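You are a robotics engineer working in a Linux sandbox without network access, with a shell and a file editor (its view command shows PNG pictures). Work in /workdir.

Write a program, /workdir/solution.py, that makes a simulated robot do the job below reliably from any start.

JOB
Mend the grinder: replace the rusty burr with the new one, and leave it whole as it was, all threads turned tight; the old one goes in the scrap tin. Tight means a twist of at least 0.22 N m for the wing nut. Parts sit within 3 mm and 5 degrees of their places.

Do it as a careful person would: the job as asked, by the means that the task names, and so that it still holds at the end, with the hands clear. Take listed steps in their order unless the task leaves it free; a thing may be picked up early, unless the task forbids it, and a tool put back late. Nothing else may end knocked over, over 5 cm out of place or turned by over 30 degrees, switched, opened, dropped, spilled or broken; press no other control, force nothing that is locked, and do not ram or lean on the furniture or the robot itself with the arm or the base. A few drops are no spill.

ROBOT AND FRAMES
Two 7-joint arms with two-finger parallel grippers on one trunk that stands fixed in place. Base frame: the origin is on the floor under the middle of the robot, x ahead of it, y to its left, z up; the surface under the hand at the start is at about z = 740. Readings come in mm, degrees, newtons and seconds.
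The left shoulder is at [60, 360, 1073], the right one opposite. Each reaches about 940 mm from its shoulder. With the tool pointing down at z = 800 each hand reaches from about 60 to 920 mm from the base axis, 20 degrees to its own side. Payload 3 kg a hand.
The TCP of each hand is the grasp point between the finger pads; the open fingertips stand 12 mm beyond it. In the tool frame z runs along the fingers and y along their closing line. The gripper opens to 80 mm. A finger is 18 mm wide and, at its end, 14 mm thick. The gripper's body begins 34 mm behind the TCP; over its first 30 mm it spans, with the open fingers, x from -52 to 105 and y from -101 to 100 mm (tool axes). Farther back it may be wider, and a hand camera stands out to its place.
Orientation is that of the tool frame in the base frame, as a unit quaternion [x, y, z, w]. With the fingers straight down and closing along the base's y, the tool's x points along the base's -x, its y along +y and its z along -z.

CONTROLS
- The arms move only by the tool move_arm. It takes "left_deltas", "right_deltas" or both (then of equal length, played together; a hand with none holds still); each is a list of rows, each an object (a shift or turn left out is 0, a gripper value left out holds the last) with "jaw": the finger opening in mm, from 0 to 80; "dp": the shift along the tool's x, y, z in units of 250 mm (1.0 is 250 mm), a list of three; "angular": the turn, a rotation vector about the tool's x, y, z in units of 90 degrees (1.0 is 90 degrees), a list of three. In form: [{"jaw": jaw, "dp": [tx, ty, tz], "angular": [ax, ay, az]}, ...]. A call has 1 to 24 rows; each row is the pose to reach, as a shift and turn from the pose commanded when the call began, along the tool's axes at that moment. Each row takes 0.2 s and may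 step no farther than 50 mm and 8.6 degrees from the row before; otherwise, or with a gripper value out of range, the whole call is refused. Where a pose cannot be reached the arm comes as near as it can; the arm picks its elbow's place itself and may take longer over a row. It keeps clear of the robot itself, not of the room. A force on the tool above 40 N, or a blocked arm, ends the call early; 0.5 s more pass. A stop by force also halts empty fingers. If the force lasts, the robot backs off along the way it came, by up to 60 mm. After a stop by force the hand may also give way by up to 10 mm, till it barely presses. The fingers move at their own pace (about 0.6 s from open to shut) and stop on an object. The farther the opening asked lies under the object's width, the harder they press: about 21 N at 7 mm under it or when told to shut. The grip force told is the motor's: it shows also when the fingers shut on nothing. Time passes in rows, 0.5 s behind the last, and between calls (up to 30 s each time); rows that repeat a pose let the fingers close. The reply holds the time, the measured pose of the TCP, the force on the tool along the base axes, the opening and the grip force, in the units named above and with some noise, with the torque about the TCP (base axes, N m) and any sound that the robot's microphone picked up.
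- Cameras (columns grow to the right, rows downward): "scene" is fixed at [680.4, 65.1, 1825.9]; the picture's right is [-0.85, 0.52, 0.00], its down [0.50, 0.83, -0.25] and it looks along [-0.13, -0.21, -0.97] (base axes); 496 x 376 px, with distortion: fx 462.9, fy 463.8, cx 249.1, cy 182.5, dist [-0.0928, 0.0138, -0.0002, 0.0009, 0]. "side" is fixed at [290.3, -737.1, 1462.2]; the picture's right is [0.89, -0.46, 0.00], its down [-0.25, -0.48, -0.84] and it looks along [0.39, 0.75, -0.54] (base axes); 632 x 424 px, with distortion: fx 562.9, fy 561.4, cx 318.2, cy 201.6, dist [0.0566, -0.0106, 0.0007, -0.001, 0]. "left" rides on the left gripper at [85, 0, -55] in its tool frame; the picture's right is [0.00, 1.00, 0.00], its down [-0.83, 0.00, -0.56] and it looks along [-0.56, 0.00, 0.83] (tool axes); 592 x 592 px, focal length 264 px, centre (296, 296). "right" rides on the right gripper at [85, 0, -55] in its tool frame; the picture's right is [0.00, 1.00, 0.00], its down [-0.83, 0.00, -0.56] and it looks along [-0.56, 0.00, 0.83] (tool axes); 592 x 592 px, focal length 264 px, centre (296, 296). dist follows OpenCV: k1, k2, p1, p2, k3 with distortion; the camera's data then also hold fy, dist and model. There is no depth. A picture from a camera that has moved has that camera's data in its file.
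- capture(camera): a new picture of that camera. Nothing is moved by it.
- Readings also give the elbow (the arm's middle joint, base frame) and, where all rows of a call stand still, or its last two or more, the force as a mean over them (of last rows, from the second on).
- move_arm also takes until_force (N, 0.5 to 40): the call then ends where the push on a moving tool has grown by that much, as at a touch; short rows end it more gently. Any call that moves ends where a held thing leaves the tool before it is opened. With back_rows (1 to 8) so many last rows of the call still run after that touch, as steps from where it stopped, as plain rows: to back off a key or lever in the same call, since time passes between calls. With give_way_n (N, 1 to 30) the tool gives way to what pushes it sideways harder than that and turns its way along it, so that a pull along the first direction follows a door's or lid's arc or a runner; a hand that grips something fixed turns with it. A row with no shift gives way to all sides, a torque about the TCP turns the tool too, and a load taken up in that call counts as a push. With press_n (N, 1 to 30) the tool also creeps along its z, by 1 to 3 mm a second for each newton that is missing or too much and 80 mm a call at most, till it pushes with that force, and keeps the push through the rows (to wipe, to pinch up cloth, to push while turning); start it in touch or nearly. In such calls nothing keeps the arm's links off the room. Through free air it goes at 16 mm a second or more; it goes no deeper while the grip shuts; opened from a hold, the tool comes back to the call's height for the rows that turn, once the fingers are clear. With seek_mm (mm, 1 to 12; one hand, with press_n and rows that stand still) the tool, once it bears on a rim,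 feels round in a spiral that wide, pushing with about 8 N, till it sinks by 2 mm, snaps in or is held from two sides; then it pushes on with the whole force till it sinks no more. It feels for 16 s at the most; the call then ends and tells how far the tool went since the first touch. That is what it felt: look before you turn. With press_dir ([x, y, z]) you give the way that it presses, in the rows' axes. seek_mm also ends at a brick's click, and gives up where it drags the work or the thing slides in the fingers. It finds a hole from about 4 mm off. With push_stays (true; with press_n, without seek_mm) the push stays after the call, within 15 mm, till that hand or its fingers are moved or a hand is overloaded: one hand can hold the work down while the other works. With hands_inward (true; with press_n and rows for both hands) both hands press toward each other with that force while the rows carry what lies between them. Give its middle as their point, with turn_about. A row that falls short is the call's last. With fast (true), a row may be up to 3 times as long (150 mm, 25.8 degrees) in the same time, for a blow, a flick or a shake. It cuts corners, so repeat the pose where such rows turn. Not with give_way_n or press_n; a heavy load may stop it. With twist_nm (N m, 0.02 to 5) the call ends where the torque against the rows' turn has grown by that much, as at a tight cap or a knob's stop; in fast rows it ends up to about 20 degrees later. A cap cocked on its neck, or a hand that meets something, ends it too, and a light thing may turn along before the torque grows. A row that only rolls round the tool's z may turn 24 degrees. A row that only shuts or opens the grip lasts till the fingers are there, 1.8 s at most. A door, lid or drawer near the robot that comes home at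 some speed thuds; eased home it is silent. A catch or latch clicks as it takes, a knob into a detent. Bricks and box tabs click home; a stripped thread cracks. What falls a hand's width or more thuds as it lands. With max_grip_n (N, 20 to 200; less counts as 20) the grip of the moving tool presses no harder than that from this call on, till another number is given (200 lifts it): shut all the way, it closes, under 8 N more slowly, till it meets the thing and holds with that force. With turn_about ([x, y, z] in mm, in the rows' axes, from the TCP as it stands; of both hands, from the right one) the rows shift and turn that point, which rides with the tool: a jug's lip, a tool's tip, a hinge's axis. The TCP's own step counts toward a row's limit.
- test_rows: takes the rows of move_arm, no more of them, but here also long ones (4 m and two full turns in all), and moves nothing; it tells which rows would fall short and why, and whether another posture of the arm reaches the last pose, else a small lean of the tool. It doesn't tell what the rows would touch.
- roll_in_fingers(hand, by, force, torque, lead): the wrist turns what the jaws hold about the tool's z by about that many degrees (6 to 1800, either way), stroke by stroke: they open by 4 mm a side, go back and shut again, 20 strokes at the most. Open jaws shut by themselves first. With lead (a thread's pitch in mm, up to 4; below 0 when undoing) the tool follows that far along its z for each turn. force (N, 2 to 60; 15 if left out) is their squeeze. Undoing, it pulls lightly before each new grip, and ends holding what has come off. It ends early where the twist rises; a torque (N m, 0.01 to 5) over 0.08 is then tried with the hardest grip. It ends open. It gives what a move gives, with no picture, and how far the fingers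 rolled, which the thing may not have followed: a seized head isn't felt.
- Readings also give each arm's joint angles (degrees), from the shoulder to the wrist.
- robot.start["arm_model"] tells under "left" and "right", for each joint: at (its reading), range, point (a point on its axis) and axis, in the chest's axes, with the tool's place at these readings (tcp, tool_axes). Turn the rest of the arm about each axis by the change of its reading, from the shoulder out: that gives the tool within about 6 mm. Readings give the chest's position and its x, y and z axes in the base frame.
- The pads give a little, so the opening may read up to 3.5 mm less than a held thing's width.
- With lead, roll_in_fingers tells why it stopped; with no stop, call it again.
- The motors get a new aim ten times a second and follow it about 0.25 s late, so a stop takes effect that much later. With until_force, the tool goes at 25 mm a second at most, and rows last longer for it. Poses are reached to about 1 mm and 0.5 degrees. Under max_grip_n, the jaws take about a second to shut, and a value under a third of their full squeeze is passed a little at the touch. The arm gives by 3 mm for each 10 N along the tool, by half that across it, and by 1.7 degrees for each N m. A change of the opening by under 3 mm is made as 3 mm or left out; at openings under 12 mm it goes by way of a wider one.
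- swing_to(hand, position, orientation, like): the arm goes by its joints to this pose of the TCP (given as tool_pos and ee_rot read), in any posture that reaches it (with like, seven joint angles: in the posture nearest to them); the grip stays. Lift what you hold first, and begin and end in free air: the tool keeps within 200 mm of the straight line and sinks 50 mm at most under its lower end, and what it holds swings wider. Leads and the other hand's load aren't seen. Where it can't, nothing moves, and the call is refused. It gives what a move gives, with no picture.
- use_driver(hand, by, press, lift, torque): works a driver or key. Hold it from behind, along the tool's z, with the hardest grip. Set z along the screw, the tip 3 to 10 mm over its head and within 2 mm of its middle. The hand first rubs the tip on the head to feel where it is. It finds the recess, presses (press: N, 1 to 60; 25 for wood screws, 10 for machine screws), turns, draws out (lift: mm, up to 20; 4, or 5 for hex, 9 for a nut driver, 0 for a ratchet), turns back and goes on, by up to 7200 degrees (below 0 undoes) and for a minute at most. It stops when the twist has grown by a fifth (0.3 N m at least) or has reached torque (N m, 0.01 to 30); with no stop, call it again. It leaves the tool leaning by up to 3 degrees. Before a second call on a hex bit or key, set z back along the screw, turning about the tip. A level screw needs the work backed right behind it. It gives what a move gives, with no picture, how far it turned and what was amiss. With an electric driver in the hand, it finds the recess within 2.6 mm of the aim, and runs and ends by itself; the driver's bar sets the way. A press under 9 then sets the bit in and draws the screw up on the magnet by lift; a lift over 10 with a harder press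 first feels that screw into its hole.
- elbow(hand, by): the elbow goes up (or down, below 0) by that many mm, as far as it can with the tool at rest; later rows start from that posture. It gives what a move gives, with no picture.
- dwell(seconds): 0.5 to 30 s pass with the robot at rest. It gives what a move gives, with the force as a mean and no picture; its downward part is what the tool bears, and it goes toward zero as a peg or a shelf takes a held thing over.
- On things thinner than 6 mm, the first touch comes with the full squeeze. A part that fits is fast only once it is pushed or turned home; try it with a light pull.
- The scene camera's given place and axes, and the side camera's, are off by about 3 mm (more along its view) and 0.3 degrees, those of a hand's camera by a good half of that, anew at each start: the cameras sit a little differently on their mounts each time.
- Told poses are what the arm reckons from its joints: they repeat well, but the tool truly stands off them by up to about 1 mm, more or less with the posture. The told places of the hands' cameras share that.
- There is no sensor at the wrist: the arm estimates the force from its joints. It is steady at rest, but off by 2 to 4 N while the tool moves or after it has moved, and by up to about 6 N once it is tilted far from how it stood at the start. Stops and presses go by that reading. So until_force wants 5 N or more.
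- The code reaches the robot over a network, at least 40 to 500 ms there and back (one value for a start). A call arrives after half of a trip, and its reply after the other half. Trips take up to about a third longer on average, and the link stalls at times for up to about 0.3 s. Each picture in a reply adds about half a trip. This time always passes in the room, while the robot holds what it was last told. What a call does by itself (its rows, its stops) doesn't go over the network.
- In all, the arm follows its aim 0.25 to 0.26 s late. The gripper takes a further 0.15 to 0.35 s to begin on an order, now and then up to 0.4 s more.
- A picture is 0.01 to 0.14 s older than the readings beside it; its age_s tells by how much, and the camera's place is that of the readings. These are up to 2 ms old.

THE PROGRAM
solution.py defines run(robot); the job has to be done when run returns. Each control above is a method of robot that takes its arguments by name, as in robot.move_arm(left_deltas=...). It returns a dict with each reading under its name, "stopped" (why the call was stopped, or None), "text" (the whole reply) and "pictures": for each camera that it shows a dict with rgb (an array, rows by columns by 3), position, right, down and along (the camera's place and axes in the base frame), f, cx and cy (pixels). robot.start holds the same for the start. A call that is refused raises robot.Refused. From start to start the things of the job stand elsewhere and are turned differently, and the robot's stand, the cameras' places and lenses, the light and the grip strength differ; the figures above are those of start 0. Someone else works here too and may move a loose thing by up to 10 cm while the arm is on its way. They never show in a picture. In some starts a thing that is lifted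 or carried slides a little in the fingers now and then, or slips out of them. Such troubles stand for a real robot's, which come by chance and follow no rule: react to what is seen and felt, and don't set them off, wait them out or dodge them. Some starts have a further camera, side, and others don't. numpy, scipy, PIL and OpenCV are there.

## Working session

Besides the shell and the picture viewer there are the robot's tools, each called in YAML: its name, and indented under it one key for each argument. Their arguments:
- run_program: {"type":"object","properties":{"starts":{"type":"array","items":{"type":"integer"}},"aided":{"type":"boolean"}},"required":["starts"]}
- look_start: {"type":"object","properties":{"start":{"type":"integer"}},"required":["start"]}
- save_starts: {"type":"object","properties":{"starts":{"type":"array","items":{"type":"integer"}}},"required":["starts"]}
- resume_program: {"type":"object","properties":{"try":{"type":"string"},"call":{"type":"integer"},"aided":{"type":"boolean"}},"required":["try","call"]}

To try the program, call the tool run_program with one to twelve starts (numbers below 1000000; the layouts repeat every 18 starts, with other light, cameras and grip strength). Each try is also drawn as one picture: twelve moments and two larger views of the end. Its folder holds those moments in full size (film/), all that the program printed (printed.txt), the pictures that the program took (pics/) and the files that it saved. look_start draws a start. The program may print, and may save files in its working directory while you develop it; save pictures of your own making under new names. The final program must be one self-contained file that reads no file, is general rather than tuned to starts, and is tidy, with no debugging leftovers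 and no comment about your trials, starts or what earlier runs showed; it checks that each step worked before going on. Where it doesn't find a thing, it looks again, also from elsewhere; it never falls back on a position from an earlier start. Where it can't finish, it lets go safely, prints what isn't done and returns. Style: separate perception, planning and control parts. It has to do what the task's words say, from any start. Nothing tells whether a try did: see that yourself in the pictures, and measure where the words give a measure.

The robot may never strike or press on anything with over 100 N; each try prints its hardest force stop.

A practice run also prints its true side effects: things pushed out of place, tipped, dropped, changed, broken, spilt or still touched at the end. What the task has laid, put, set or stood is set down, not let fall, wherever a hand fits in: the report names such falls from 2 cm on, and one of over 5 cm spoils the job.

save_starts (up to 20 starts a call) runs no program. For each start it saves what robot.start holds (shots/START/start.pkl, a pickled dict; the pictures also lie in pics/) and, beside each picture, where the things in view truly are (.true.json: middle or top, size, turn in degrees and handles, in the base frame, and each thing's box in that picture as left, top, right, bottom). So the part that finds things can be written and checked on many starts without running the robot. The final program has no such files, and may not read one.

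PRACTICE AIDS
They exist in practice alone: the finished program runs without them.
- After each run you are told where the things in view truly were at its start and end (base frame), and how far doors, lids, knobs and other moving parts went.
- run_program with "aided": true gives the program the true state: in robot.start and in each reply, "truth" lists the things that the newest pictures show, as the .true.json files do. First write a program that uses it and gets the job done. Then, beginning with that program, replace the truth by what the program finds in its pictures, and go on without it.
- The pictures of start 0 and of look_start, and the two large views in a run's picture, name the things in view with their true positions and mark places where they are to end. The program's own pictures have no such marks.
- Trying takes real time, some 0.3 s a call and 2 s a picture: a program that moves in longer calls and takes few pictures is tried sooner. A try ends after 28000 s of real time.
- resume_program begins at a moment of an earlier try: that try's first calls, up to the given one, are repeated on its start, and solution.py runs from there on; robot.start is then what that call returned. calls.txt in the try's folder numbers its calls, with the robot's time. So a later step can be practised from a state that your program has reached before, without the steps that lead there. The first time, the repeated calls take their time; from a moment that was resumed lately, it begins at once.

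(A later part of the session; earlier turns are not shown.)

```bash
cd /workdir; cat src/c_shapes.py src/d_perception.py
```

```text
WING = [(8, 1), (22.8, 10), (22.8, 21.8), (15.6, 21.8), (8, 13)]
NUT = Shape([Round((10.5, 0), (10.5, 14)), slab(WING, 5.8), slab([(-x, z) for x, z in WING], 5.8)],
            [Round((5.1, 0), (5.1, 14))], period=180, grain=3)
BUSH = Shape([Round((14, 0), (14, 8))], [Round((5.8, 0), (5.8, 8))], grain=3)
KNOB = Round((7, 7), (8.5, 16), (11, 28), (12, 35), (11.7, 39), (10.5, 43), (8, 46.5), (4, 48.5), (1, 49),
             at=(68, 0), smooth=True)
CRANK = Shape([square(29, (0, 13)), block((14.5, 78), (-7.6, 7.6), (0, 7)), KNOB],
              [square(17.6, (0, 13))], period=360, grain=4)
BELL = Shape([Round((39, 0), (39, 36.2), (27, 36.2), (27, 82))],
             [Round((34.5, 0), (34.5, 32), (22.2, 32), (22.2, 82))])
RUNNER = Shape([Round((26, 0), (26, 11), (12.3, 11), (12.3, 75.2)), square(17, (75.2, 88))],
               [square(10.8, (0, 88))], period=90, grain=4)
BURR = Shape([Round((27, 0), (27, 13))], [Round((5.4, 0), (5.4, 13))], grain=4)
SPOUT = Convex([(x, y, z + rise) for x in (-11.5, 11.5) for y, z in ((-38, 47), (-86, 29)) for rise in (0, 9)])
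BASE = Shape([block((-58.7, 58.7), (-44, 44), (0, 9.5)), Round((35, 10), (26, 30), (27, 38), (41, 48), smooth=True),
              Round((40.8, 48), (40.8, 60), (33.3, 60), (33.3, 63.6)), SPOUT], period=360)
SPINDLE = Shape([Round((4.85, 64), (4.85, 181), (3.9, 182))], grain=3)
TIN = Shape([block((-60, 60), (-50, 50), (0, 25))], [block((-56, 56), (-46, 46), (4, 25))], period=180, grain=4)
LEAFLET = Shape([Convex([(x, y, z) for x in (-210, 210) for y, z in ((-96, 0), (39, 265), (45, 0))])],
                period=360, grain=14)

# The hand, in the tool frame; a finger's origin is on the face of its pad.
PAD = Shape([block((-9, 8.7), (-0.15, 8.95), (-5.5, 9.6))])
FINGER = Shape([block((-9, 9), (0.5, 14), (-5.5, 11)),
                Convex([(x, y, z) for x in (-10, 10)
                        for y, z in ((8, -5.5), (15, -5.5), (31, -22), (38, -36), (15, -36), (15, -17))])])
PALM = Shape([slab([(side * x, z) for side in (-1, 1) for x, z in ((19, -34), (25, -60), (32, -100), (32, -137))], 204)])
WRIST = Shape([block((-52, -20), (-25, 25), (-82, -42)), slab([(74, -62), (96, -47), (111, -69), (89, -84)], 30),
               slab([(30, -90), (80, -62), (89, -80), (30, -107)], 16), Round((48, -290), (48, -107))])
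CAMERA_MOUNT = shift(85, 0, -55) @ turn(y=-34.3) @ turn(z=90)


def pads(gap):
    return [(PAD, turn(z=side) @ shift(y=gap / 2)) for side in (0, 180)]


def hand_pieces(tool, gap):
    """The shapes of the hand with their poses."""
    return [(FINGER, tool @ local) for _, local in pads(gap)] + [(PALM, tool), (WRIST, tool)]


# ======================================================================================
# Perception: pictures, and fitting the shapes to the edges in them
# ======================================================================================

class View:
    """A picture from a hand's camera, with the camera's pose on the tool and the tool's pose."""

    def __init__(self, picture, mount, tool=np.eye(4), screens=()):
        self.picture, self.image, self.focal = picture, picture['rgb'], picture['f']
        self.mount, self.tool, self.camera = mount, tool, tool @ mount
        self.centre = np.array([picture['cx'], picture['cy']]) - 0.5
        self.screens = list(screens)    # (shape, pose) of what stands in the way, such as the hand
        self.eye = self.camera[:3, 3]

    def from_tool(self):
        """The same view in the tool's frame, with only the fingers and the palm in the way."""
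        return View(self.picture, self.mount, screens=[(shape, inverse(self.tool) @ pose) for shape, pose in self.screens[:3]])

    def project(self, points):
        local = carry(inverse(self.camera), points)
        return self.centre + self.focal * local[..., :2] / np.maximum(local[..., 2:], 1.0)

    def at_height(self, pixels, height):
        """Where the rays through the pixels meet a level plane."""
        rays = np.c_[(pixels - self.centre) / self.focal, np.ones(len(pixels))] @ self.camera[:3, :3].T
        return self.eye + rays * ((height - self.eye[2]) / np.minimum(rays[:, 2:], -1e-3))

    def shows(self, points, screens=()):
        """Which of the points are in the picture and not behind one of the screens."""
        pixels = self.project(points)
        shown = ((pixels > 4) & (pixels < np.array(self.image.shape[1::-1]) - 5)).all(1)
        for shape, pose in [*screens, *self.screens]:
            back = inverse(pose)
            shown[shown] = ~shape.hides(carry(back, points[shown]), carry(back, self.eye))
        return shown

    def outline(self, shape, pose, screens=(), pixels_apart=3.0):
        """The shape's edges that show, as points and directions in the shape's own frame."""
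        eye = carry(inverse(pose), self.eye)
        spacing = pixels_apart * np.linalg.norm(eye - shape.middle) / self.focal
        points, directions = shape.edges(eye, max(spacing, shape.radius / 40))
        shown = self.shows(carry(pose, points), [(shape, pose), *screens])
        return points[shown], directions[shown]

    def normals(self, points, directions):
        """The pixels of edge points and the directions across the edge there."""
        pixels = self.project(points)
        along = unit(self.project(points + 0.1 * directions) - pixels)
        return pixels, along[:, ::-1] * [1, -1]

    @cached_property
    def tones(self):
        lab = cv2.cvtColor(self.image.astype(np.float32) / 255, cv2.COLOR_RGB2Lab)
        return cv2.GaussianBlur(lab, (0, 0), 0.6)

    def steps(self, pixels, normals, reach):
        """Colour steps across each edge point within reach: their offsets and their weights (0 to 1)."""
        offsets = np.arange(-reach - 1.5, reach + 1.6, 0.5)
        across = pixels[:, None] + offsets[:, None] * normals[:, None]
        along = normals[:, None, ::-1] * [1, -1]
        profile = sum(cv2.remap(self.tones, (across + side * along).astype(np.float32), None, cv2.INTER_CUBIC,
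                                borderMode=cv2.BORDER_REPLICATE) for side in (-1.5, 0, 1.5)) / 3
        slope = np.linalg.norm(profile[:, 2:] - profile[:, :-2], axis=2)
        before, here, after = slope[:, :-2], slope[:, 1:-1], slope[:, 2:]
        peak = (here > before) & (here >= after)
        fine = 0.25 * (after - before) / np.where(peak, 2 * here - before - after, np.inf)
        return offsets[2:-2] + fine, peak * here ** 2 / (here ** 2 + 2.0 ** 2)

    @cached_property
    def edge_maps(self):
        """For eight directions, how much of an edge crosses each pixel (0 to 1, or a little below 0)."""
        tones = cv2.GaussianBlur(self.tones, (0, 0), 0.6)
        dx, dy = (cv2.Sobel(tones, cv2.CV_32F, *order, scale=1 / 8) for order in ((1, 0), (0, 1)))
        xx, xy, yy = (dx * dx).sum(2), (dx * dy).sum(2), (dy * dy).sum(2)
        angles = np.arange(8) * np.pi / 4
        return np.array([((xx - yy) * np.cos(a) + 2 * xy * np.sin(a)) / (xx + yy + 1.2 ** 2) for a in angles])

    @cached_property
    def colours(self):
        """Masks of the colours that tell the things apart, judged against the table, which fills most of the view."""
        red, green, blue = np.moveaxis(np.log(cv2.GaussianBlur(self.image, (0, 0), 1.0) + 6.0), 2, 0)
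        redder, bluer, lighter = (tone - np.median(tone[:len(tone) * 3 // 5]) for tone in (red - green, blue - green, green))
        rough = np.abs(self.edge_maps[:2]).max(0) > 0.5
        table = (np.abs(redder) < 0.09) & (np.abs(bluer) < 0.16) & ~rough
        return {'table': table, 'other': ~table,
                'blue': (redder < -0.3) & (bluer > 0.65) & (lighter < -0.3),
                'red': (redder > 0.6) & (bluer > 0.25),
                'paper': (np.abs(redder) < 0.14) & (bluer > 0.22) & (lighter > -0.15)}

    def only(self, colour):
        """The view with nothing in it but the filled patches of one colour."""
        outlines = cv2.findContours(self.colours[colour].astype(np.uint8), cv2.RETR_EXTERNAL, cv2.CHAIN_APPROX_NONE)[0]
        image = cv2.drawContours(np.zeros(self.image.shape, np.uint8), outlines, -1, (255, 255, 255), cv2.FILLED)
        return View({**self.picture, 'rgb': cv2.GaussianBlur(image, (0, 0), 1.5)}, self.mount, self.tool, self.screens)

    def covered(self, pieces):
        """The mask of the pixels on which the given shapes lie."""
        mask = np.zeros(self.image.shape[:2], np.uint8)
        for shape, pose in pieces:
            for solid in shape.solids:
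                points = carry(pose, solid.corners)
                points = points[carry(inverse(self.camera), points)[:, 2] > 5]
                if len(points):
                    cv2.fillConvexPoly(mask, cv2.convexHull(self.project(points).round().astype(np.int32)), 1)
        return cv2.dilate(mask, np.ones((7, 7), np.uint8)) > 0

    def blobs(self, colour, known, height, size):
        """Places at the given height of patches of a colour, about size across, that the known shapes don't explain."""
        mask = (self.colours[colour] & ~self.covered(known + self.screens)).astype(np.uint8)
        mask = cv2.morphologyEx(mask, cv2.MORPH_CLOSE, np.ones((7, 7), np.uint8))
        _, _, stats, centres = cv2.connectedComponentsWithStats(mask)
        places = self.at_height(centres[1:], height)
        across = np.sqrt(stats[1:, cv2.CC_STAT_AREA]) * carry(inverse(self.camera), places)[:, 2] / self.focal
        return list(places[(across > size / 3) & (across < size * 2.5)])


def moved(pose, change, pivot):
    """The pose after a shift and a turn (six numbers, base axes) about a point."""
    return shift(*(pivot + change[:3])) @ turn(*change[3:]) @ shift(*-pivot) @ pose


def refine(shapes, pose, views, slack, screens=(), reach=4.0, pivot=None):
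    """Fit a rigid group of shapes to the edges near them.

    shapes: (shape, its pose in the group); slack: how far the group may be off, as six numbers
    (shift and turn in base axes) or as a 6 x 6 matrix whose columns are such changes.
    Returns the pose and the share of the edges that the pictures bear out.
    """
    slack = np.diag(slack) if np.ndim(slack) == 1 else slack
    pivot = pose[:3, 3].copy() if pivot is None else pivot
    start, amounts, support = pose, np.zeros(6), 0.0
    for sweep, width in enumerate(np.geomspace(reach, 1.2, 3)):
        group = [(shape, pose @ local) for shape, local in shapes]
        found = []
        for view, (index, (shape, local)) in itertools.product(views, enumerate(shapes)):
            others = [*group[:index], *group[index + 1:], *screens]
            points, directions = view.outline(shape, pose @ local, others)
            if len(points):
                pixels, normals = view.normals(carry(pose @ local, points), directions @ (pose @ local)[:3, :3].T)
                found.append((view, carry(local, points), pixels, normals, *view.steps(pixels, normals, 2 * width)))
        if sum(len(entry[1]) for entry in found) < 12:
            return start, 0.0
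        for spread in np.geomspace(width, width / 2, 4):
            nudged = [moved(start, slack @ (amounts + 1e-3 * axis), pivot) for axis in np.eye(6)]
            normal, gradient, hits = np.eye(6), -amounts, []
            for view, points, pixels, normals, offsets, weights in found:
                now, *then = (((view.project(carry(p, points)) - pixels) * normals).sum(1) for p in [pose, *nudged])
                jacobian = (np.transpose(then) - now[:, None]) / 1e-3
                misses = offsets - now[:, None]
                likely = weights * np.exp(-0.5 * (misses / spread) ** 2)
                trust = likely / (likely.sum(1, keepdims=True) + 0.3) / (2.0 * spread) ** 2
                normal = normal + jacobian.T @ (jacobian * trust.sum(1, keepdims=True))
                gradient = gradient + jacobian.T @ (trust * misses).sum(1)
                hits.append(likely.max(1))
            amounts = amounts + np.linalg.solve(normal, gradient)
            pose = moved(start, slack @ amounts, pivot)
            support = np.concatenate(hits).mean()
    return pose, support


def search(shapes, pose, views, radius, yaws, screens=(), plane=(0, 1)):
    """The shift within a radius along two axes, and the turn among the yaws, at which a group of shapes suits best.

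    Returns the score (0 to 1) and the pose.
    """
    pivot = carry(pose @ shapes[0][1], shapes[0][0].middle)
    step = 1.5 * min(np.linalg.norm(view.eye - pivot) / view.focal for view in views)
    line = np.arange(-np.ceil(radius / step), np.ceil(radius / step) + 1) * step
    offsets = np.array([(a, b) for a in line for b in line if np.hypot(a, b) <= radius + step]) @ np.eye(3)[list(plane)]
    best = (-1.0, pose)
    for yaw in yaws:
        turned = moved(pose, np.array([0, 0, 0, 0, 0, yaw]), pivot)
        group = [(shape, turned @ local) for shape, local in shapes]
        total, count = np.zeros(len(offsets)), 20
        for view, (index, (shape, place)) in itertools.product(views, enumerate(group)):
            points, directions = view.outline(shape, place, [*group[:index], *group[index + 1:], *screens], 5.0)
            points = carry(place, points)
            normals = view.normals(points, directions @ place[:3, :3].T)[1]
            bins = np.round(np.arctan2(normals[:, 1], normals[:, 0]) * 8 / np.pi).astype(int) % 8
            pixels = np.clip(view.project(points + offsets[:, None]).round().astype(int), 0,
                             np.array(view.image.shape[1::-1]) - 1)
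            total += view.edge_maps[bins, pixels[..., 1], pixels[..., 0]].sum(1)
            count += len(points)
        if total.max() / count > best[0]:
            best = (total.max() / count, shift(*offsets[total.argmax()]) @ turned)
    return best


def alone(shape):
    return [(shape, np.eye(4))]


def calibrate(picture, gap):
    """The pose of a hand's camera on the tool, from a picture of the wide open finger pads; None if they don't show."""
    view = View(picture, CAMERA_MOUNT)
    error = np.eye(4)
    for reach in (8.0, 3.0):
        error, support = refine(pads(gap), error, [view], [3, 3, 3, 0.05, 0.05, 0.15], reach=reach)
    return inverse(error) @ CAMERA_MOUNT if support > 0.2 else None
```

```bash
cd /workdir; cat src/e_world.py src/f_planning.py
```

```text
ON_TABLE = [4, 4, 0.7, 0.1, 0.1, 4]     # how far a thing on the table may be from where it is thought to be
ON_SPINDLE = [0.6, 0.6, 2, 2, 2, 4]
IN_FINGERS = [1.0, 0.3, 0.25, 0.3, 1.0, 0.3]
SLID = [4, 0.3, 4, 0.5, 10, 0.5]


class Thing:
    """Something in the room, and where it is believed to be."""

    def __init__(self, name, shape, seat=None, colour='other', seen=0.42):
        self.name, self.shape, self.colour = name, shape, colour
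        self.seat = seat                # the height of its foot in the grinder
        self.seen = seen                # the share of its edges that must show for it to count as seen
        self.pose = None                # None while it is in a hand or its place is unknown

    @property
    def middle(self):
        return carry(self.pose, self.shape.middle)


def best_turn(shape, pose, views, yaws, screens):
    """The pose, turned about the shape's own axis by the one of the yaws that suits the views best."""
    return max((search(alone(shape), pose @ turn(z=yaw), views, 0, [0], screens) for yaw in yaws),
               key=lambda found: found[0])[1]


def in_fingers(shape, held, views):
    """The pose in the tool of a held shape that was last at held, and the support for it."""
    views = [view.from_tool() for view in views]
    still = refine(alone(shape), held, views, IN_FINGERS, reach=2.5, pivot=np.zeros(3))
    starts = [search(alone(shape), turn(y=angle) @ held, views, 7, [0], plane=(0, 2)) for angle in range(-24, 25, 3)]
    slid = refine(alone(shape), max(starts, key=lambda start: start[0])[1], views, SLID, reach=2.5, pivot=np.zeros(3))
    return slid if slid[1] > still[1] + 0.02 else still


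class World:
    """What is known of the table and the things on it."""

    CELL = 5.0
    CORNER = np.array([150.0, -800.0])
    CELLS = (200, 300)

    def __init__(self):
        self.table = 740.0
        self.bare = np.zeros(self.CELLS, bool)
        self.axis = None                # the foot of the spindle, turned as the crank was found
        self.base, self.spindle = Thing('grinder', BASE, 0, 'blue', 0.3), Thing('spindle', SPINDLE, 0)
        self.old_burr, self.new_burr = Thing('rusty burr', BURR, 64), Thing('new burr', BURR, 64)
        self.runner, self.bell = Thing('runner', RUNNER, 77), Thing('bell', BELL, 60)
        self.crank, self.bush = Thing('crank', CRANK, 152), Thing('bush', BUSH, 165)
        self.nut = Thing('wing nut', NUT, 173)
        self.tin = Thing('scrap tin', TIN, colour='red', seen=0.18)
        self.leaflet = Thing('leaflet', LEAFLET, colour='paper', seen=0.15)
        self.grinder = [self.base, self.spindle, self.old_burr, self.runner, self.bell, self.crank, self.bush, self.nut]
        self.things = self.grinder + [self.new_burr, self.tin, self.leaflet]

    def obstacles(self):
        return [thing for thing in self.things if thing.pose is not None]

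    def pieces(self, *left_out):
        return [(thing.shape, thing.pose) for thing in self.obstacles() if thing not in left_out]

    def on_grinder(self, pose):
        return np.linalg.norm((pose - self.axis)[:2, 3]) < 12

    def beside(self, pose):
        """The things that something at this pose lies on, in or under."""
        return [thing for thing in self.obstacles() if np.linalg.norm((thing.pose - pose)[:2, 3]) < 22]

    def seat_of(self, part):
        """Where a part belongs in the grinder. The crank follows the square on the runner."""
        if part is self.crank and self.runner.pose is not None:
            turned = wrap(yaw_of(self.runner.pose) - yaw_of(self.axis), 90)
            return placed(self.axis @ turn(z=turned), self.runner.pose[:3, 3] + [0, 0, part.seat - self.runner.seat])
        return self.spindle.pose @ shift(z=part.seat)

    def seated(self, part):
        if part.pose is None:
            return False
        off = np.abs(part.pose - self.axis @ shift(z=part.seat))[:3, 3]
        return off.max() < 2.2 and tilt_of(part.pose) < 3

    def grid(self):
        """The middles of the cells of the table's map."""
        cells = np.moveaxis(np.indices(self.CELLS), 0, -1) * self.CELL + self.CORNER
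        return np.dstack([cells, np.full(self.CELLS, self.table)])

    def map_table(self, view):
        """Mark the cells where the view shows the bare table."""
        pixels = view.project(self.grid()).astype(np.float32)
        bare = view.colours['table'] & ~view.covered(view.screens)
        self.bare |= cv2.remap(bare.astype(np.uint8), pixels, None, cv2.INTER_NEAREST) > 0

    def on_table(self, places):
        """Those of the places that lie within the outline of the table."""
        outlines = cv2.findContours(self.bare.astype(np.uint8), cv2.RETR_EXTERNAL, cv2.CHAIN_APPROX_SIMPLE)[0]
        hull = cv2.convexHull(max(outlines, key=cv2.contourArea))
        return [place for place in places
                if cv2.pointPolygonTest(hull, tuple((place[:2] - self.CORNER)[::-1] / self.CELL), True) > 2]

    def spot(self, thing, views, shapes=None, rests=(np.eye(4),)):
        """Search the views for a thing that lies on the table in one of the given ways; the best pose or None."""
        shape, known = thing.shape, self.pieces(thing)
        shapes = shapes or alone(shape)
        tried, candidates = [], []
        for view in views:
            places = view.blobs(thing.colour, known, self.table + min(shape.height / 2, 25), shape.radius * 1.4)
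            for place in self.on_table(places):
                if all(np.linalg.norm(place - other) > 15 for other in tried):
                    tried.append(place)
                    for rest in rests:
                        period = shape.period if tilt_of(rest) % 180 == 0 else 360
                        yaws = np.arange(0, max(period, 1), 6)
                        pose = shift(*(place - carry(rest, shape.middle))[:2], self.table) @ rest
                        candidates.append(search(shapes, pose, [view], 15 + shape.radius / 3, yaws, known))
        candidates.sort(key=lambda candidate: -candidate[0])
        fits = [refine(shapes, pose, views, ON_TABLE, known, reach=3.0) for _, pose in candidates[:3]]
        pose, support = max(fits, key=lambda fit: fit[1], default=(None, 0.0))
        return pose if support > thing.seen else None

    def spot_grinder(self, views):
        """Find the whole grinder."""
        body = alone(BASE) + [(BELL, shift(z=self.bell.seat)), (BUSH, shift(z=self.bush.seat))]
        pose = self.spot(self.base, views, body)
        if pose is not None:
            self.base.pose = self.axis = pose
            self.measure_grinder(views)

    def measure_grinder(self, views):
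        """Fit the whole grinder, with the turns of its crank and its nut; it also tells the height of the table."""
        def best_turn_of(part, yaws):
            pose = best_turn(part.shape, self.axis @ shift(z=part.seat), views, yaws, [])
            return turn(z=yaw_of(pose) - yaw_of(self.axis))

        turns = {self.base: best_turn_of(self.base, yaw_of(self.base.pose) - yaw_of(self.axis) + np.array([0, 180])),
                 self.crank: best_turn_of(self.crank, range(0, 360, 4)),
                 self.nut: best_turn_of(self.nut, range(0, 180, 4))}
        parts = [self.base, self.bell, self.crank, self.bush, self.nut]
        group = [(part.shape, shift(z=part.seat) @ turns.get(part, np.eye(4))) for part in parts]
        pose = upright(refine(group, self.axis, views, [4, 4, 4, 0.01, 0.01, 2])[0])
        for part in self.grinder:
            part.pose = pose @ shift(z=part.seat) @ turns.get(part, turns[self.crank])
        self.follow(self.crank, views)
        self.axis = self.spindle.pose = placed(turn(z=yaw_of(self.crank.pose)), pose[:3, 3])
        self.table = pose[2, 3]

    def spot_leaflet(self, views):
        """Find the leaflet, which stands near the grinder and faces the robot, by the outline of its paper."""
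        views = [view.only('paper') for view in views]
        known = self.pieces(self.leaflet)
        rough = []
        for view in views:
            rows, columns = np.nonzero((view.image[..., 0] > 0) & ~view.covered(known + view.screens))
            places = view.at_height(np.c_[columns, rows][::20], self.table + 80)
            rough += list(places[np.linalg.norm(places - self.base.middle, axis=1) < 450])
        if rough:
            pose = shift(*np.median(rough, axis=0)[:2], self.table) @ turn(z=-90)
            pose = search(alone(LEAFLET), pose, views, 150, np.arange(-30, 31, 3), known)[1]
            pose, support = refine(alone(LEAFLET), pose, views, [8, 8, 0.1, 0.01, 0.01, 2], known)
            self.leaflet.pose = pose if support > self.leaflet.seen else None

    def survey(self, views):
        """Find in the views what is still missing; returns the things that remain so."""
        for view in views:
            self.map_table(view)
        if self.base.pose is None:
            self.spot_grinder(views)
        if self.leaflet.pose is None and self.base.pose is not None:
            self.spot_leaflet(views)
        for thing in (self.tin, self.new_burr):
            if thing.pose is None:
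                thing.pose = self.spot(thing, views)
        return [thing for thing in (self.base, self.leaflet, self.tin, self.new_burr) if thing.pose is None]

    def follow(self, thing, views):
        """Bring the pose of a thing up to date from views of its place; returns whether it is there."""
        shape, pose, known = thing.shape, thing.pose, self.pieces(thing)
        loose = not self.on_grinder(pose)
        if loose:
            pose = search(alone(shape), pose, views, 20, [0], known)[1]
        if shape.period:
            half = 12 if loose and thing is self.crank else shape.period // 2
            pose = best_turn(shape, pose, views, range(-half, half + 1, 3), known)
        pose, support = refine(alone(shape), pose, views, ON_TABLE if loose else ON_SPINDLE, known, reach=3.0)
        if support > thing.seen:
            thing.pose = upright(pose) if tilt_of(pose) < 2 else pose
        return support > thing.seen

    def sight_spindle(self, views):
        """Measure the spindle as the arm reckons it in the posture from which the views were taken."""
        screens = self.pieces(self.spindle)
        pose, support = refine(alone(SPINDLE), self.axis, views, [1, 1, 0.7, 0.01, 0.01, 0.01], screens, reach=3.0,
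                               pivot=carry(self.axis, [0, 0, SPINDLE.height]))
        self.spindle.pose = pose if support > self.spindle.seen else self.axis


# ======================================================================================
# Planning: what the arms reach, how to grip the parts, where to put them and how to get there
# ======================================================================================

def pointing(position, yaw=0.0, lean=0.0):
    """The tool pointing down but for a lean toward the yaw's direction, with its camera behind."""
    return shift(*position) @ turn(z=yaw) @ turn(y=180 - lean)


class Arm:
    """The kinematics of one arm."""

    ELBOW = (36.0, 135.0)               # the elbow is neither stretched nor folded up
    LINK = 52.0                         # the radius of the forearm and the wrist

    def __init__(self, start, side):
        model = start['arm_model'][side]
        chest = placed(np.eye(4), start['chest position'])
        chest[:3, :3] = np.transpose(start['chest axes'])
        self.rest, self.ranges = np.array(model['at']), np.array(model['range']) + [2.0, -2.0]
        self.ranges[3] = self.ELBOW
        self.points, self.axes = carry(chest, model['point']), unit(model['axis'] @ chest[:3, :3].T)
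        self.tool = placed(np.eye(4), carry(chest, model['tcp']))
        self.tool[:3, :3] = chest[:3, :3] @ np.transpose(model['tool_axes'])
        self.shoulder = self.points[0]

    def forward(self, joints):
        """The tool's pose, and a point and a direction for each joint's axis."""
        pose, points, axes = np.eye(4), [], []
        turns = Rotation.from_rotvec(self.axes * (joints - self.rest)[:, None], degrees=True).as_matrix()
        for point, axis, rotation in zip(self.points, self.axes, turns):
            points.append(carry(pose, point))
            axes.append(pose[:3, :3] @ axis)
            pose[:3, :3] = pose[:3, :3] @ rotation
            pose[:3, 3] = points[-1] - pose[:3, :3] @ point
        return pose @ self.tool, np.array(points), np.array(axes)

    def bearing(self, tool):
        x, y = tool[:2, 3] - self.shoulder[:2]
        return np.degrees(np.arctan2(y, x))

    def yaws(self, tool):
        """The least and the greatest yaw to which the last joint can roll the upright tool at this place."""
        return np.sort(self.bearing(tool) + self.ranges[6] * np.sign(self.axes[6, 2]))

    def yaw(self, tool):
        """The tool's yaw, counted on through the last joint's whole range."""
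        middle = self.yaws(tool).mean()
        return middle + wrap(np.degrees(np.arctan2(-tool[0, 1], tool[1, 1])) - middle)

    def solve(self, tool):
        """Joint angles for the tool's pose, with the elbow up; None if it is out of reach."""
        joints = np.array([0.0, 25.0, 0.0, 80.0, 0.0, 80.0, 0.0])
        joints[0] = self.bearing(tool) * np.sign(self.axes[0, 2])
        joints[6] = (self.yaw(tool) - self.bearing(tool)) * np.sign(self.axes[6, 2])
        free = np.ones(7)
        for _ in range(40):
            pose, points, axes = self.forward(joints)
            error = np.r_[(tool - pose)[:3, 3] / 300, np.radians(rotation_vector(tool @ inverse(pose)))]
            if np.linalg.norm(error) < 3e-3:
                return joints
            jacobian = np.vstack([np.cross(axes, pose[:3, 3] - points).T / 300, axes.T]) * free
            step = np.degrees(jacobian.T @ np.linalg.solve(jacobian @ jacobian.T + 1e-3 * np.eye(6), error))
            joints = np.clip(joints + step * min(1, 15 / (np.abs(step).max() + 1e-9)), *self.ranges.T)
            free = np.where((joints[:, None] == self.ranges).any(1), 0.1, 1.0)
        return None

    def strain(self, joints):
        """How awkward a posture is: small with all joints in the middle of their ranges."""
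        share = (joints - self.ranges.mean(1)) / np.ptp(self.ranges, axis=1) * 2
        return (0.2 * share ** 2 + share ** 6).sum()

    def links(self, joints):
        """Points along the middle of the forearm and the wrist."""
        _, points, axes = self.forward(joints)
        elbow, wrist, flange = points[3], points[4], points[6]
        corner = flange + axes[6] * ((wrist - flange) @ axes[6])
        bulge = wrist + 78 * axes[5] * np.sign(self.axes[0, 2])
        return np.vstack([along_line(*ends, 20) for ends in ((elbow, bulge), (bulge, wrist), (wrist, corner))])

    def between(self, start, goal, length, angle):
        """Poses from start to goal, no farther apart than length and angle, rolling the way that the wrist can."""
        swing = self.yaw(goal) - self.yaw(start)
        rest = rotation_vector(inverse(start) @ turn(z=-swing) @ goal)
        way = (goal - start)[:3, 3]
        count = int(np.ceil(max(np.linalg.norm(way) / length, (abs(swing) + np.linalg.norm(rest)) / angle, 1)))
        return [placed(turn(z=swing * t) @ start @ turn(*rest * t), start[:3, 3] + way * t)
                for t in np.arange(1, count + 1) / count]


class Grip(NamedTuple):
    """A way to hold a part."""
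    tool: np.ndarray                    # the tool's pose in the part's frame
    width: float
    opening: float


def grips(width, opening, *stances):
    """Grips of one width, each stance being the TCP's place ahead of the part's axis, its height and the lean."""
    return [Grip(pointing((ahead, 0, height), 0, lean), width, opening) for ahead, height, lean in stances]


GRIPS = {
    NUT: [Grip(pointing((0, 0, 22), 90), 45.6, 58)],
    BUSH: grips(28, 45, (0, 13.3, 0), (-2, 14.5, 20)),
    CRANK: grips(29, 45, (0, 13, 0), (0, 13.5, 15)),
    BELL: grips(54, 75, (0, 73, 45), (0, 73, 56)),
    RUNNER: grips(17, 35, (0, 88, 0), (-1, 87, 15), (-2, 86, 30)),
    BURR: grips(54, 70, (0, 13, 0), (-1, 14.5, 15), (-2, 16, 28), (-4, 15, 56), (1, 14.5, -12), (2, 16, -24), (0, 16.5, 0)),
}


def alike(shape, pose):
    """The poses in which a shape fills the same room. The bush is held square to the crank's hub, on which it lies."""
    return [pose @ turn(z=yaw) for yaw in range(0, 360, 90 if shape is BUSH else shape.period or 15)]


class Planner:
    """Chooses poses and ways that an arm reaches without touching anything."""

    TRAVEL = 105.0                      # the least height over the table at which the hand and its load travel
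    MARGIN = 10.0                       # kept from all things but those being worked on

    def __init__(self, world):
        self.world = world

    def clear(self, arm, tool, gap, load=(), near=(), margin=MARGIN, joints=None):
        """Whether the hand and its load, a list of (shape, pose in the tool), keep off the table and the things.

        The fingers and the load may come close to the things in near.
        """
        hand = hand_pieces(tool, gap)
        working, body = hand[:2] + [(shape, tool @ held) for shape, held in load], hand[2:]
        if min(lowest(*piece) for piece in body) < self.world.table + 5:
            return False
        if min(lowest(*piece) for piece in working) < self.world.table - 1:
            return False
        for thing in self.world.obstacles():
            points = carry(thing.pose, thing.shape.skin)
            if thing in near:
                checks = [(piece, 1.0) for piece in body] + [(piece, -1.0) for piece in working[:2]]
            else:
                checks = [(piece, margin) for piece in working + body]
            if any(shape.touches(carry(inverse(pose), points), room) for (shape, pose), room in checks):
                return False
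            if joints is not None and cdist(arm.links(joints), points[::5]).min() < arm.LINK + margin:
                return False
        return True

    def stance(self, arm, tools, gap, near, rise, margin=MARGIN):
        """The least awkward of the tool poses that is clear and within reach, as is the way up from it; or None."""
        options = []
        for tool in tools:
            heights = [shift(z=height) @ tool for height in np.linspace(0, rise, 4)]
            if all(self.clear(arm, pose, gap, near=near, margin=margin) for pose in heights):
                low = arm.solve(tool)
                high = None if low is None else arm.solve(heights[-1])
                if high is not None and self.clear(arm, tool, gap, near=near, margin=margin, joints=low):
                    options.append((arm.strain(low) + arm.strain(high), tool))
        return min(options, key=lambda option: option[0], default=(None, None))[1]

    def route(self, arm, start, goal, gap, load):
        """Poses that lead up from start, across and down to goal, no higher than is needed."""
        def least_height(tool):
            pieces = hand_pieces(tool, gap) + [(shape, tool @ held) for shape, held in load]
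            return tool[2, 3] + self.world.table + self.TRAVEL - min(lowest(*piece) for piece in pieces)

        floor = max(least_height(pose) for pose in [start, *arm.between(start, goal, 1000, 20)])
        for margin, extra in itertools.product((15, 8, 3), range(0, 260, 20)):
            up, down = (shift(z=max(0, floor + extra - pose[2, 3])) @ pose for pose in (start, goal))
            way = arm.between(up, down, 20, 12)
            if all(self.clear(arm, pose, gap, load, margin=margin) for pose in way[1:-1]):
                return [up, down, goal]
        raise Retry('there is no clear way')

    def parking(self, part, arms):
        """Free places on the table, well away from the other things and handy for all the arms; the best first."""
        world = self.world
        room = cv2.distanceTransform(world.bare.astype(np.uint8), cv2.DIST_L2, 5) * world.CELL
        places = world.grid()[::4, ::4][room[::4, ::4] > part.shape.radius + 35]
        cost = 0.1 * np.linalg.norm(places - world.base.pose[:3, 3], axis=1)
        for arm in arms:
            reach = np.linalg.norm((places - arm.shoulder)[:, :2], axis=1)
            cost += np.maximum(0, 570 - reach) + 2 * np.maximum(0, reach - 700)
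        for thing in world.obstacles():
            apart = cdist(places[:, :2], carry(thing.pose, thing.shape.skin[::7])[:, :2]).min(1)
            wanted = 150 if max(thing.shape.height, part.shape.height) > 45 else 80
            cost += np.maximum(0, wanted - apart) + 1000 * (apart < part.shape.radius + 20)
        return places[np.argsort(cost)]
```

```bash
cd /workdir; cat src/g_control.py src/h_job.py
```

```text
# ======================================================================================
# Control: moving one hand, feeling with it and looking through its camera
# ======================================================================================

class Hand:
    """One arm with its gripper and its camera."""

    def __init__(self, robot, side):
        self.robot, self.side, self.arm = robot, side, Arm(robot.start, side)
        self.mount = None               # the camera's pose on the tool, once measured
        self.part = self.held = self.grip = None    # what it holds, that part's pose in the tool, and how
        self.read(robot.start)
        self.aim = self.tool            # the pose last commanded

    @property
    def load(self):
        return [(self.part.shape, self.held)] if self.part else []

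    def read(self, reply):
        self.tool = shift(*reply[f'{self.side}_tool_pos'])
        self.tool[:3, :3] = Rotation.from_quat(reply[f'{self.side}_ee_rot']).as_matrix()
        self.gap = reply[f'{self.side}_finger_gap']
        self.twist = reply[f'{self.side}_wrist_torque'][2]
        self.joints = np.array(reply[f'{self.side}_joint angles'])

    def play(self, poses, jaw=None, **limits):
        """Go through the poses and come to rest; returns whether nothing stopped the hand."""
        poses = [*poses, poses[-1], poses[-1]]
        while poses:
            batch, poses = poses[:22], poses[22:]
            rows, turned = [], np.zeros(3)
            for step in inverse(self.aim) @ batch:
                rotation = rotation_vector(step)
                turned = rotation - 360 * unit(rotation) if rotation @ turned < -90 ** 2 else rotation
                rows.append({'dp': (step[:3, 3] / 250).tolist(), 'angular': (turned / 90).tolist()})
            if jaw is not None:
                rows[0]['jaw'] = float(jaw)
            reply = self.robot.move_arm(**{f'{self.side}_deltas': rows}, **limits)
            self.read(reply)
            astray = np.linalg.norm((self.tool - batch[-1])[:3, 3]) > 6
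            self.aim = self.tool if reply['stopped'] or astray else batch[-1]
            if self.part and self.gap < self.grip.width - 5:
                lost, self.part = self.part, None
                raise Retry(f'the {lost.name} slipped out of the fingers')
            if reply['stopped'] or astray:
                return False
        return True

    def move(self, *goals, jaw=None):
        """Go through free air, in straight lines."""
        pace, poses = (25, 5) if self.part else (40, 7), [self.aim]
        for goal in goals:
            if not np.allclose(goal, poses[-1], atol=1e-3):
                poses += self.arm.between(poses[-1], goal, *pace)
        if (poses[1:] or jaw) and not self.play(poses[1:] or poses, jaw):
            raise Retry('the hand was held up on its way')

    def settle(self, goal, within=0.25):
        """Go to a pose and work off the arm's small errors."""
        self.move(goal)
        for _ in range(3):
            error = (goal - self.tool)[:3, 3]
            if np.linalg.norm(error[:2]) < within:
                break
            self.play([shift(*error) @ self.aim])

    def feel(self, distance, force=6.0):
        """Go up or down by the distance, but no farther than a touch; returns how much of the way is left."""
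        goal = shift(z=distance) @ self.aim
        height = self.tool[2, 3] + distance
        self.play(self.arm.between(self.aim, goal, 1.5 if abs(distance) < 20 else 5, 5), until_force=force)
        return abs(self.tool[2, 3] - height)

    def roll(self, angle, rise=0.0, step=22.5, jaw=None, **limits):
        """Turn the upright tool anticlockwise about its own axis."""
        count = int(np.ceil(abs(angle) / step)) or 1
        shares = np.arange(1, count + 1) / count
        opening = [] if jaw is None else [self.aim]
        return self.play(opening + [self.aim @ shift(z=-rise * t) @ turn(z=-angle * t) for t in shares], jaw, **limits)

    def set_jaw(self, jaw):
        self.play([self.aim], jaw)

    def look(self):
        picture = self.robot.capture(camera=self.side)['pictures'][self.side]
        if self.mount is None and self.gap > 78:
            self.mount = calibrate(picture, self.gap)
        screens = hand_pieces(self.tool, self.gap)[:3] + [(shape, self.tool @ held) for shape, held in self.load]
        return View(picture, CAMERA_MOUNT if self.mount is None else self.mount, self.tool, screens)


# ======================================================================================
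# The job
# ======================================================================================

class Job:
    """The steps of the job. Each step starts from what is known of the world, so it can be tried again."""

    ATTEMPTS = 6
    SURVEY = [(520, -330, 1120), (520, -80, 1120), (500, 120, 1120), (620, -200, 1100), (600, 40, 1100), (480, -520, 1120)]

    def __init__(self, robot):
        self.world = World()
        self.plan = Planner(self.world)
        self.hands = self.right, self.left = Hand(robot, 'right'), Hand(robot, 'left')
        self.hand = self.right          # the one at work
        self.last_seen = {}             # where each part lay when it was picked up

    def steps(self):
        world = self.world
        stack = [world.bush, world.crank, world.bell, world.runner]
        return [('find the things', self.survey), ('measure the grinder', self.measure),
                *[(f'take off the {part.name}', partial(self.park, part)) for part in [world.nut, *stack]],
                ('put the rusty burr in the tin', self.scrap),
                *[(f'fit the {part.name}', partial(self.fit, part)) for part in [world.new_burr, *stack[::-1]]],
                ('start the wing nut', self.start_nut), ('tighten the wing nut', self.tighten_nut)]

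    def run(self):
        steps = self.steps()
        try:
            while steps:
                self.persist(*steps[0])
                del steps[0]
            print('Done: the new burr is fitted, the nut is tight and the rusty burr is in the tin.')
        except Failed as trouble:
            print(f'Stopped: {trouble}. Not done: {"; ".join(name for name, _ in steps)}.')
        self.withdraw()

    def persist(self, name, step):
        for _ in range(self.ATTEMPTS):
            try:
                return step()
            except Retry as trouble:
                print(f'{name}: {trouble}')
        raise Failed(f'could not {name}')

    # ---- getting about

    def travel(self, goal, jaw=None):
        hand = self.hand
        up, down, goal = self.plan.route(hand.arm, hand.aim, goal, max(hand.gap, jaw or 0), hand.load)
        hand.move(up)
        hand.move(down, goal, jaw=jaw)

    def rest(self):
        """Take the hand at work out of the other one's way."""
        self.travel(pointing(self.hand.arm.shoulder * [1, 1.5, 1] + [400, 0, 40]), jaw=80)

    def use(self, hand):
        if hand is not self.hand:
            self.rest()
            self.hand = hand
        if hand.mount is None:
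            self.rest()
            hand.look()

    def withdraw(self):
        self.rest()

    # ---- finding things

    def survey(self):
        self.hand = self.left
        self.rest()
        self.hand, views = self.right, []
        for place in self.SURVEY:
            self.travel(pointing(place), jaw=20 if len(views) == 1 else 80)
            views.append(self.hand.look())
            if len(views) >= 3 and not self.world.survey(views):
                return
        missing = [thing.name for thing in self.world.survey(views) if thing is not self.world.leaflet]
        if missing:
            raise Retry(f'the {missing[0]} is not to be seen')

    def measure(self):
        world, views = self.world, []
        for yaw in (-60, 30, 120):
            self.travel(pointing(world.nut.pose[:3, 3] + [0, 0, 50], yaw), jaw=80)
            views.append(self.hand.look())
        world.measure_grinder(views)
        if not world.follow(world.nut, views):
            raise Retry('the wing nut is not to be seen')

    def find(self, thing):
        """Look for a thing that isn't where it was thought to be."""
        world, views = self.world, []
        last, thing.pose = self.last_seen[thing], None
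        self.use(self.right)
        places = [last[:3, 3] * [1, 1, 0] + [-90, 0, world.table + 240], *self.SURVEY]
        for place in places:
            if self.hand.arm.solve(pointing(place)) is None:
                continue
            self.travel(pointing(place), jaw=80)
            views.append(self.hand.look())
            thing.pose = last
            if world.follow(thing, views[-1:]):
                return
            thing.pose = None
            thing.pose = world.spot(thing, views[-2:])
            if thing.pose is not None:
                return
        raise Retry(f'the {thing.name} is not to be found')

    def approach(self, thing, tool, gap):
        """Bring the tool over its place at a thing, and make sure that the thing is still there.

        Returns the tool's pose at the thing as it lies now.
        """
        world, views, planned = self.world, [], thing.pose
        self.last_seen[thing] = planned
        for height in (30,) if world.on_grinder(planned) else (70, 30):
            before = thing.pose
            goal = shift(z=height) @ before @ inverse(planned) @ tool
            self.hand.move(goal) if views else self.travel(goal, jaw=gap)
            views.append(self.hand.look())
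            if not world.follow(thing, views):
                self.find(thing)
                raise Retry(f'the {thing.name} had been moved')
            moved_by = np.abs(carry(thing.pose - before, thing.shape.skin)).max()
            if moved_by > (12 if len(views) == 1 else 3):
                raise Retry(f'the {thing.name} had shifted')
        return thing.pose @ inverse(planned) @ tool

    # ---- handling parts

    def rise(self, pose):
        """How far something at this pose must be lifted to be free."""
        top = self.world.axis[2, 3] + SPINDLE.height
        return top + 12 - pose[2, 3] if self.world.on_grinder(pose) else 70

    def stance(self, hand, shape, pose, tool, gap, margin):
        """The best tool pose for having a shape at a pose, with the tool as given in the shape's frame; or None."""
        tools = [turned @ tool for turned in alike(shape, pose)]
        return self.plan.stance(hand.arm, tools, gap, self.world.beside(pose), self.rise(pose), margin)

    def choose(self, part, goal):
        """A hand, a grip and a tool pose with which to take the part so that it can be put at the goal; or None."""
        fine_work = self.world.on_grinder(part.pose) or goal is not None and self.world.on_grinder(goal)
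        hands = self.hands[:1] if fine_work else self.hands
        for margin, grip, hand in itertools.product((10, 5, 2), GRIPS[part.shape], hands):
            if goal is None or self.stance(hand, part.shape, goal, grip.tool, grip.width + 6, margin) is not None:
                tool = self.stance(hand, part.shape, part.pose, grip.tool, grip.opening, margin)
                if tool is not None:
                    return hand, grip, tool
        return None

    def fetch(self, part, goal=None):
        """Get the part into a hand that can put it at the goal. A burr changes grips on top of the bell."""
        if self.hand.part is part:
            return
        if part.pose is None:
            self.find(part)
        choice = self.choose(part, goal)
        if choice is None and part.shape is BURR and self.world.bell not in self.world.beside(part.pose):
            self.take(part, self.choose(part, self.stand()))
            self.lay(self.stand(), self.world.bell)
            choice = self.choose(part, goal)
        self.take(part, choice)

    def stand(self):
        return self.world.bell.pose @ shift(z=BELL.height)

    def take(self, part, choice):
        if choice is None:
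            raise Failed(f'no hand can get at the {part.name}')
        hand, grip, tool = choice
        self.use(hand)
        tool = self.approach(part, tool, grip.opening)
        hand.settle(shift(z=16) @ tool, 0.5)
        if hand.feel(tool[2, 3] - hand.tool[2, 3], 8) > 3:
            hand.feel(25, 15)
            raise Retry(f'the fingers met something on their way to the {part.name}')
        hand.settle(tool, 0.5)
        hand.held = inverse(hand.tool) @ tool @ inverse(grip.tool)
        hand.held[1, 3] = 0
        self.shut(grip)
        hand.part, hand.grip = part, grip
        self.last_seen[part], part.pose = part.pose, None
        if part is self.world.nut and self.world.on_grinder(self.last_seen[part]):
            self.unscrew()
        elif self.world.on_grinder(self.last_seen[part]):
            hand.move(upright(hand.tool @ hand.held) @ inverse(hand.held))
        if hand.feel(self.rise(hand.tool @ hand.held), 14) > 5:
            self.release()
            raise Retry(f'the {part.name} stuck')

    def shut(self, grip):
        self.hand.set_jaw(0)
        if abs(self.hand.gap - grip.width + 1) > 3:
            self.hand.set_jaw(grip.opening)
            self.hand.feel(30, 15)
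            raise Retry('the fingers did not get a proper hold')

    def release(self, opening=None):
        """Let go, lift the hand and look whether the part stays as it was left."""
        hand = self.hand
        part, hand.part = hand.part, None
        self.last_seen[part] = part.pose = hand.tool @ hand.held
        hand.set_jaw(opening or hand.grip.opening)
        hand.feel(35, 15)
        if not self.world.follow(part, [hand.look()]):
            part.pose = None
            raise Retry(f'the {part.name} did not stay where it was put')

    def check_hold(self, views):
        hand = self.hand
        held, support = in_fingers(hand.part.shape, hand.held, views)
        if support > hand.part.seen:
            hand.held = held

    def placing(self, pose):
        """The tool pose that has the held part at the pose."""
        hand = self.hand
        for margin in (10, 5, 2):
            tool = self.stance(hand, hand.part.shape, pose, inverse(hand.held), hand.gap + 6, margin)
            if tool is not None:
                return tool
        raise Retry(f'the {hand.part.name} cannot be put there as it is held')

    def lay(self, pose, support=None):
        """Set the held part down at the pose, on the table or on a support that may have been moved."""
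        hand = self.hand
        tool = self.placing(pose)
        self.travel(shift(z=30) @ tool)
        view = hand.look()
        self.check_hold([view])
        if support:
            pose = inverse(support.pose) @ pose
            if not self.world.follow(support, [view]):
                raise Retry(f'the {support.name} is not there')
            pose = support.pose @ pose
        tool = self.placing(pose)
        hand.settle(shift(z=8) @ tool, 0.5)
        if hand.feel(-14) > 10:
            hand.feel(25, 15)
            raise Retry(f'the {hand.part.name} met something on its way down')
        self.release(hand.gap + 7 if support is self.world.tin else None)

    # ---- the steps

    def park(self, part):
        world = self.world
        self.fetch(part)
        arms = [hand.arm for hand in (self.hands if part is world.bell else [self.hand])]
        for place in self.plan.parking(part, arms)[:40:2]:
            pose = placed(world.axis, place)
            if self.stance(self.hand, part.shape, pose, inverse(self.hand.held), self.hand.grip.opening, 10) is not None:
                return self.lay(pose)
        raise Failed(f'there is no room for the {part.name}')

    def scrap(self):
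        world = self.world
        self.fetch(world.old_burr, world.tin.pose @ shift(z=4))
        self.lay(world.tin.pose @ shift(z=4), world.tin)

    def line_up(self, part):
        """Hold the part over the spindle and measure that from both sides; returns the part's turn to its seat."""
        hand, seat = self.hand, self.world.seat_of(part)
        tool = self.placing(seat)
        over = shift(z=self.rise(seat)) @ tool
        views = []
        for side in (-25, 25):
            hand.move(over @ shift(y=side)) if views else self.travel(over @ shift(y=side))
            views.append(hand.look())
        self.world.sight_spindle(views)
        if part is self.world.crank:
            self.world.follow(self.world.runner, views)
        self.check_hold(views)
        return inverse(seat) @ tool @ hand.held

    def fit(self, part):
        world = self.world
        self.fetch(part, world.seat_of(part))
        hand = self.hand
        self.line_up(part)
        seat = world.seat_of(part)
        turned = inverse(seat) @ self.placing(seat) @ hand.held
        entry = {world.bell: 4, world.crank: 13}.get(part, SPINDLE.height - part.seat)
        hand.move(shift(z=self.rise(seat) - 4) @ seat @ turned @ inverse(hand.held))
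        if self.rise(seat) - entry > 20:
            hand.feel(entry + 12 - self.rise(seat), 8)
        for x, y in AROUND:
            self.check_hold([hand.look()])
            tool = seat @ turned @ inverse(hand.held)
            tool = shift(*(turn(z=hand.arm.yaw(tool)) @ [x, y, 0, 0])[:3]) @ tool
            hand.settle(shift(z=entry + 3) @ tool)
            hand.feel(-10)
            if hand.tool[2, 3] < tool[2, 3] + entry - 2.5:
                break
            hand.feel(7, 15)
        else:
            raise Retry(f'the {part.name} would not go on')
        if hand.tool[2, 3] > tool[2, 3] + 12:
            hand.feel(tool[2, 3] + 8 - hand.tool[2, 3], 10)
        hand.feel(tool[2, 3] - 5 - hand.tool[2, 3], 8)
        self.release()
        if not world.seated(part):
            raise Retry(f'the {part.name} is not down on its seat')

    def nut_is_free(self):
        """Pull lightly on the held nut."""
        free = self.hand.feel(3, 20) < 1.4
        if not free:
            self.hand.move(shift(z=-3) @ self.hand.aim)
        return free

    def unscrew(self):
        hand = self.hand
        end = hand.arm.yaws(hand.tool)[1] - 6
        for _ in range(20):
            angle = end - hand.arm.yaw(hand.aim)
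            hand.roll(angle, angle * PITCH / 360)
            if (hand.tool @ hand.held)[2, 3] > self.world.axis[2, 3] + SPINDLE.height - 3.5 and self.nut_is_free():
                return
            hand.part = None
            hand.roll(-180, jaw=hand.grip.opening)
            self.shut(hand.grip)
            hand.part = self.world.nut
        raise Failed('the wing nut does not come off')

    def start_nut(self):
        world, nut = self.world, self.world.nut
        self.fetch(nut, world.seat_of(nut))
        hand = self.hand
        self.line_up(nut)
        low, high = hand.arm.yaws(world.axis) + [10, -10]
        top = placed(turn(z=high + 90), carry(world.spindle.pose, [0, 0, SPINDLE.height]))
        hand.move(shift(z=8) @ top @ inverse(hand.held))
        hand.settle(shift(z=3) @ top @ inverse(hand.held))
        hand.feel(-8, 5)
        start = hand.aim
        hand.play([top @ shift(z=-angle * PITCH / 360) @ turn(z=-angle) @ inverse(top) @ start
                   for angle in np.arange(7.5, high - low, 7.5)])
        if self.nut_is_free():
            raise Retry('the thread did not take')
        self.release()

    def tighten_nut(self):
        world, nut, hand = self.world, self.world.nut, self.hand
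        low, high = hand.arm.yaws(world.axis) + [10, -10]
        start = high - (high - yaw_of(nut.pose)) % 180
        height = nut.pose[2, 3]
        hand.move(pointing([*world.axis[:2, 3], height + 45], start), jaw=32)
        hand.feel(-24, 8)
        twists = [0.0]
        for _ in range(400):
            if np.mean(twists[-3:]) > TIGHT and len(twists) > 3:
                break
            left = hand.arm.yaw(hand.aim) - low
            if left < 2:
                hand.roll(30)
                hand.roll(180, jaw=58)
                hand.set_jaw(32)
            elif twists[-1] > 0.15:
                hand.roll(-2.5)
            else:
                hand.roll(-left, -left * PITCH / 360, step=5, twist_nm=0.25)
            twists.append(hand.twist)
        hand.roll(20)
        hand.feel(35, 15)
        world.follow(nut, [hand.look()])


PITCH = 1.5
TIGHT = 0.38
AROUND = [(0, 0), (1.2, 0), (-1.2, 0), (0, 1.2), (0, -1.2), (2, 1.2), (-2, -1.2), (2, -1.2), (-2, 1.2)]


def run(robot):
    Job(robot).run()
```

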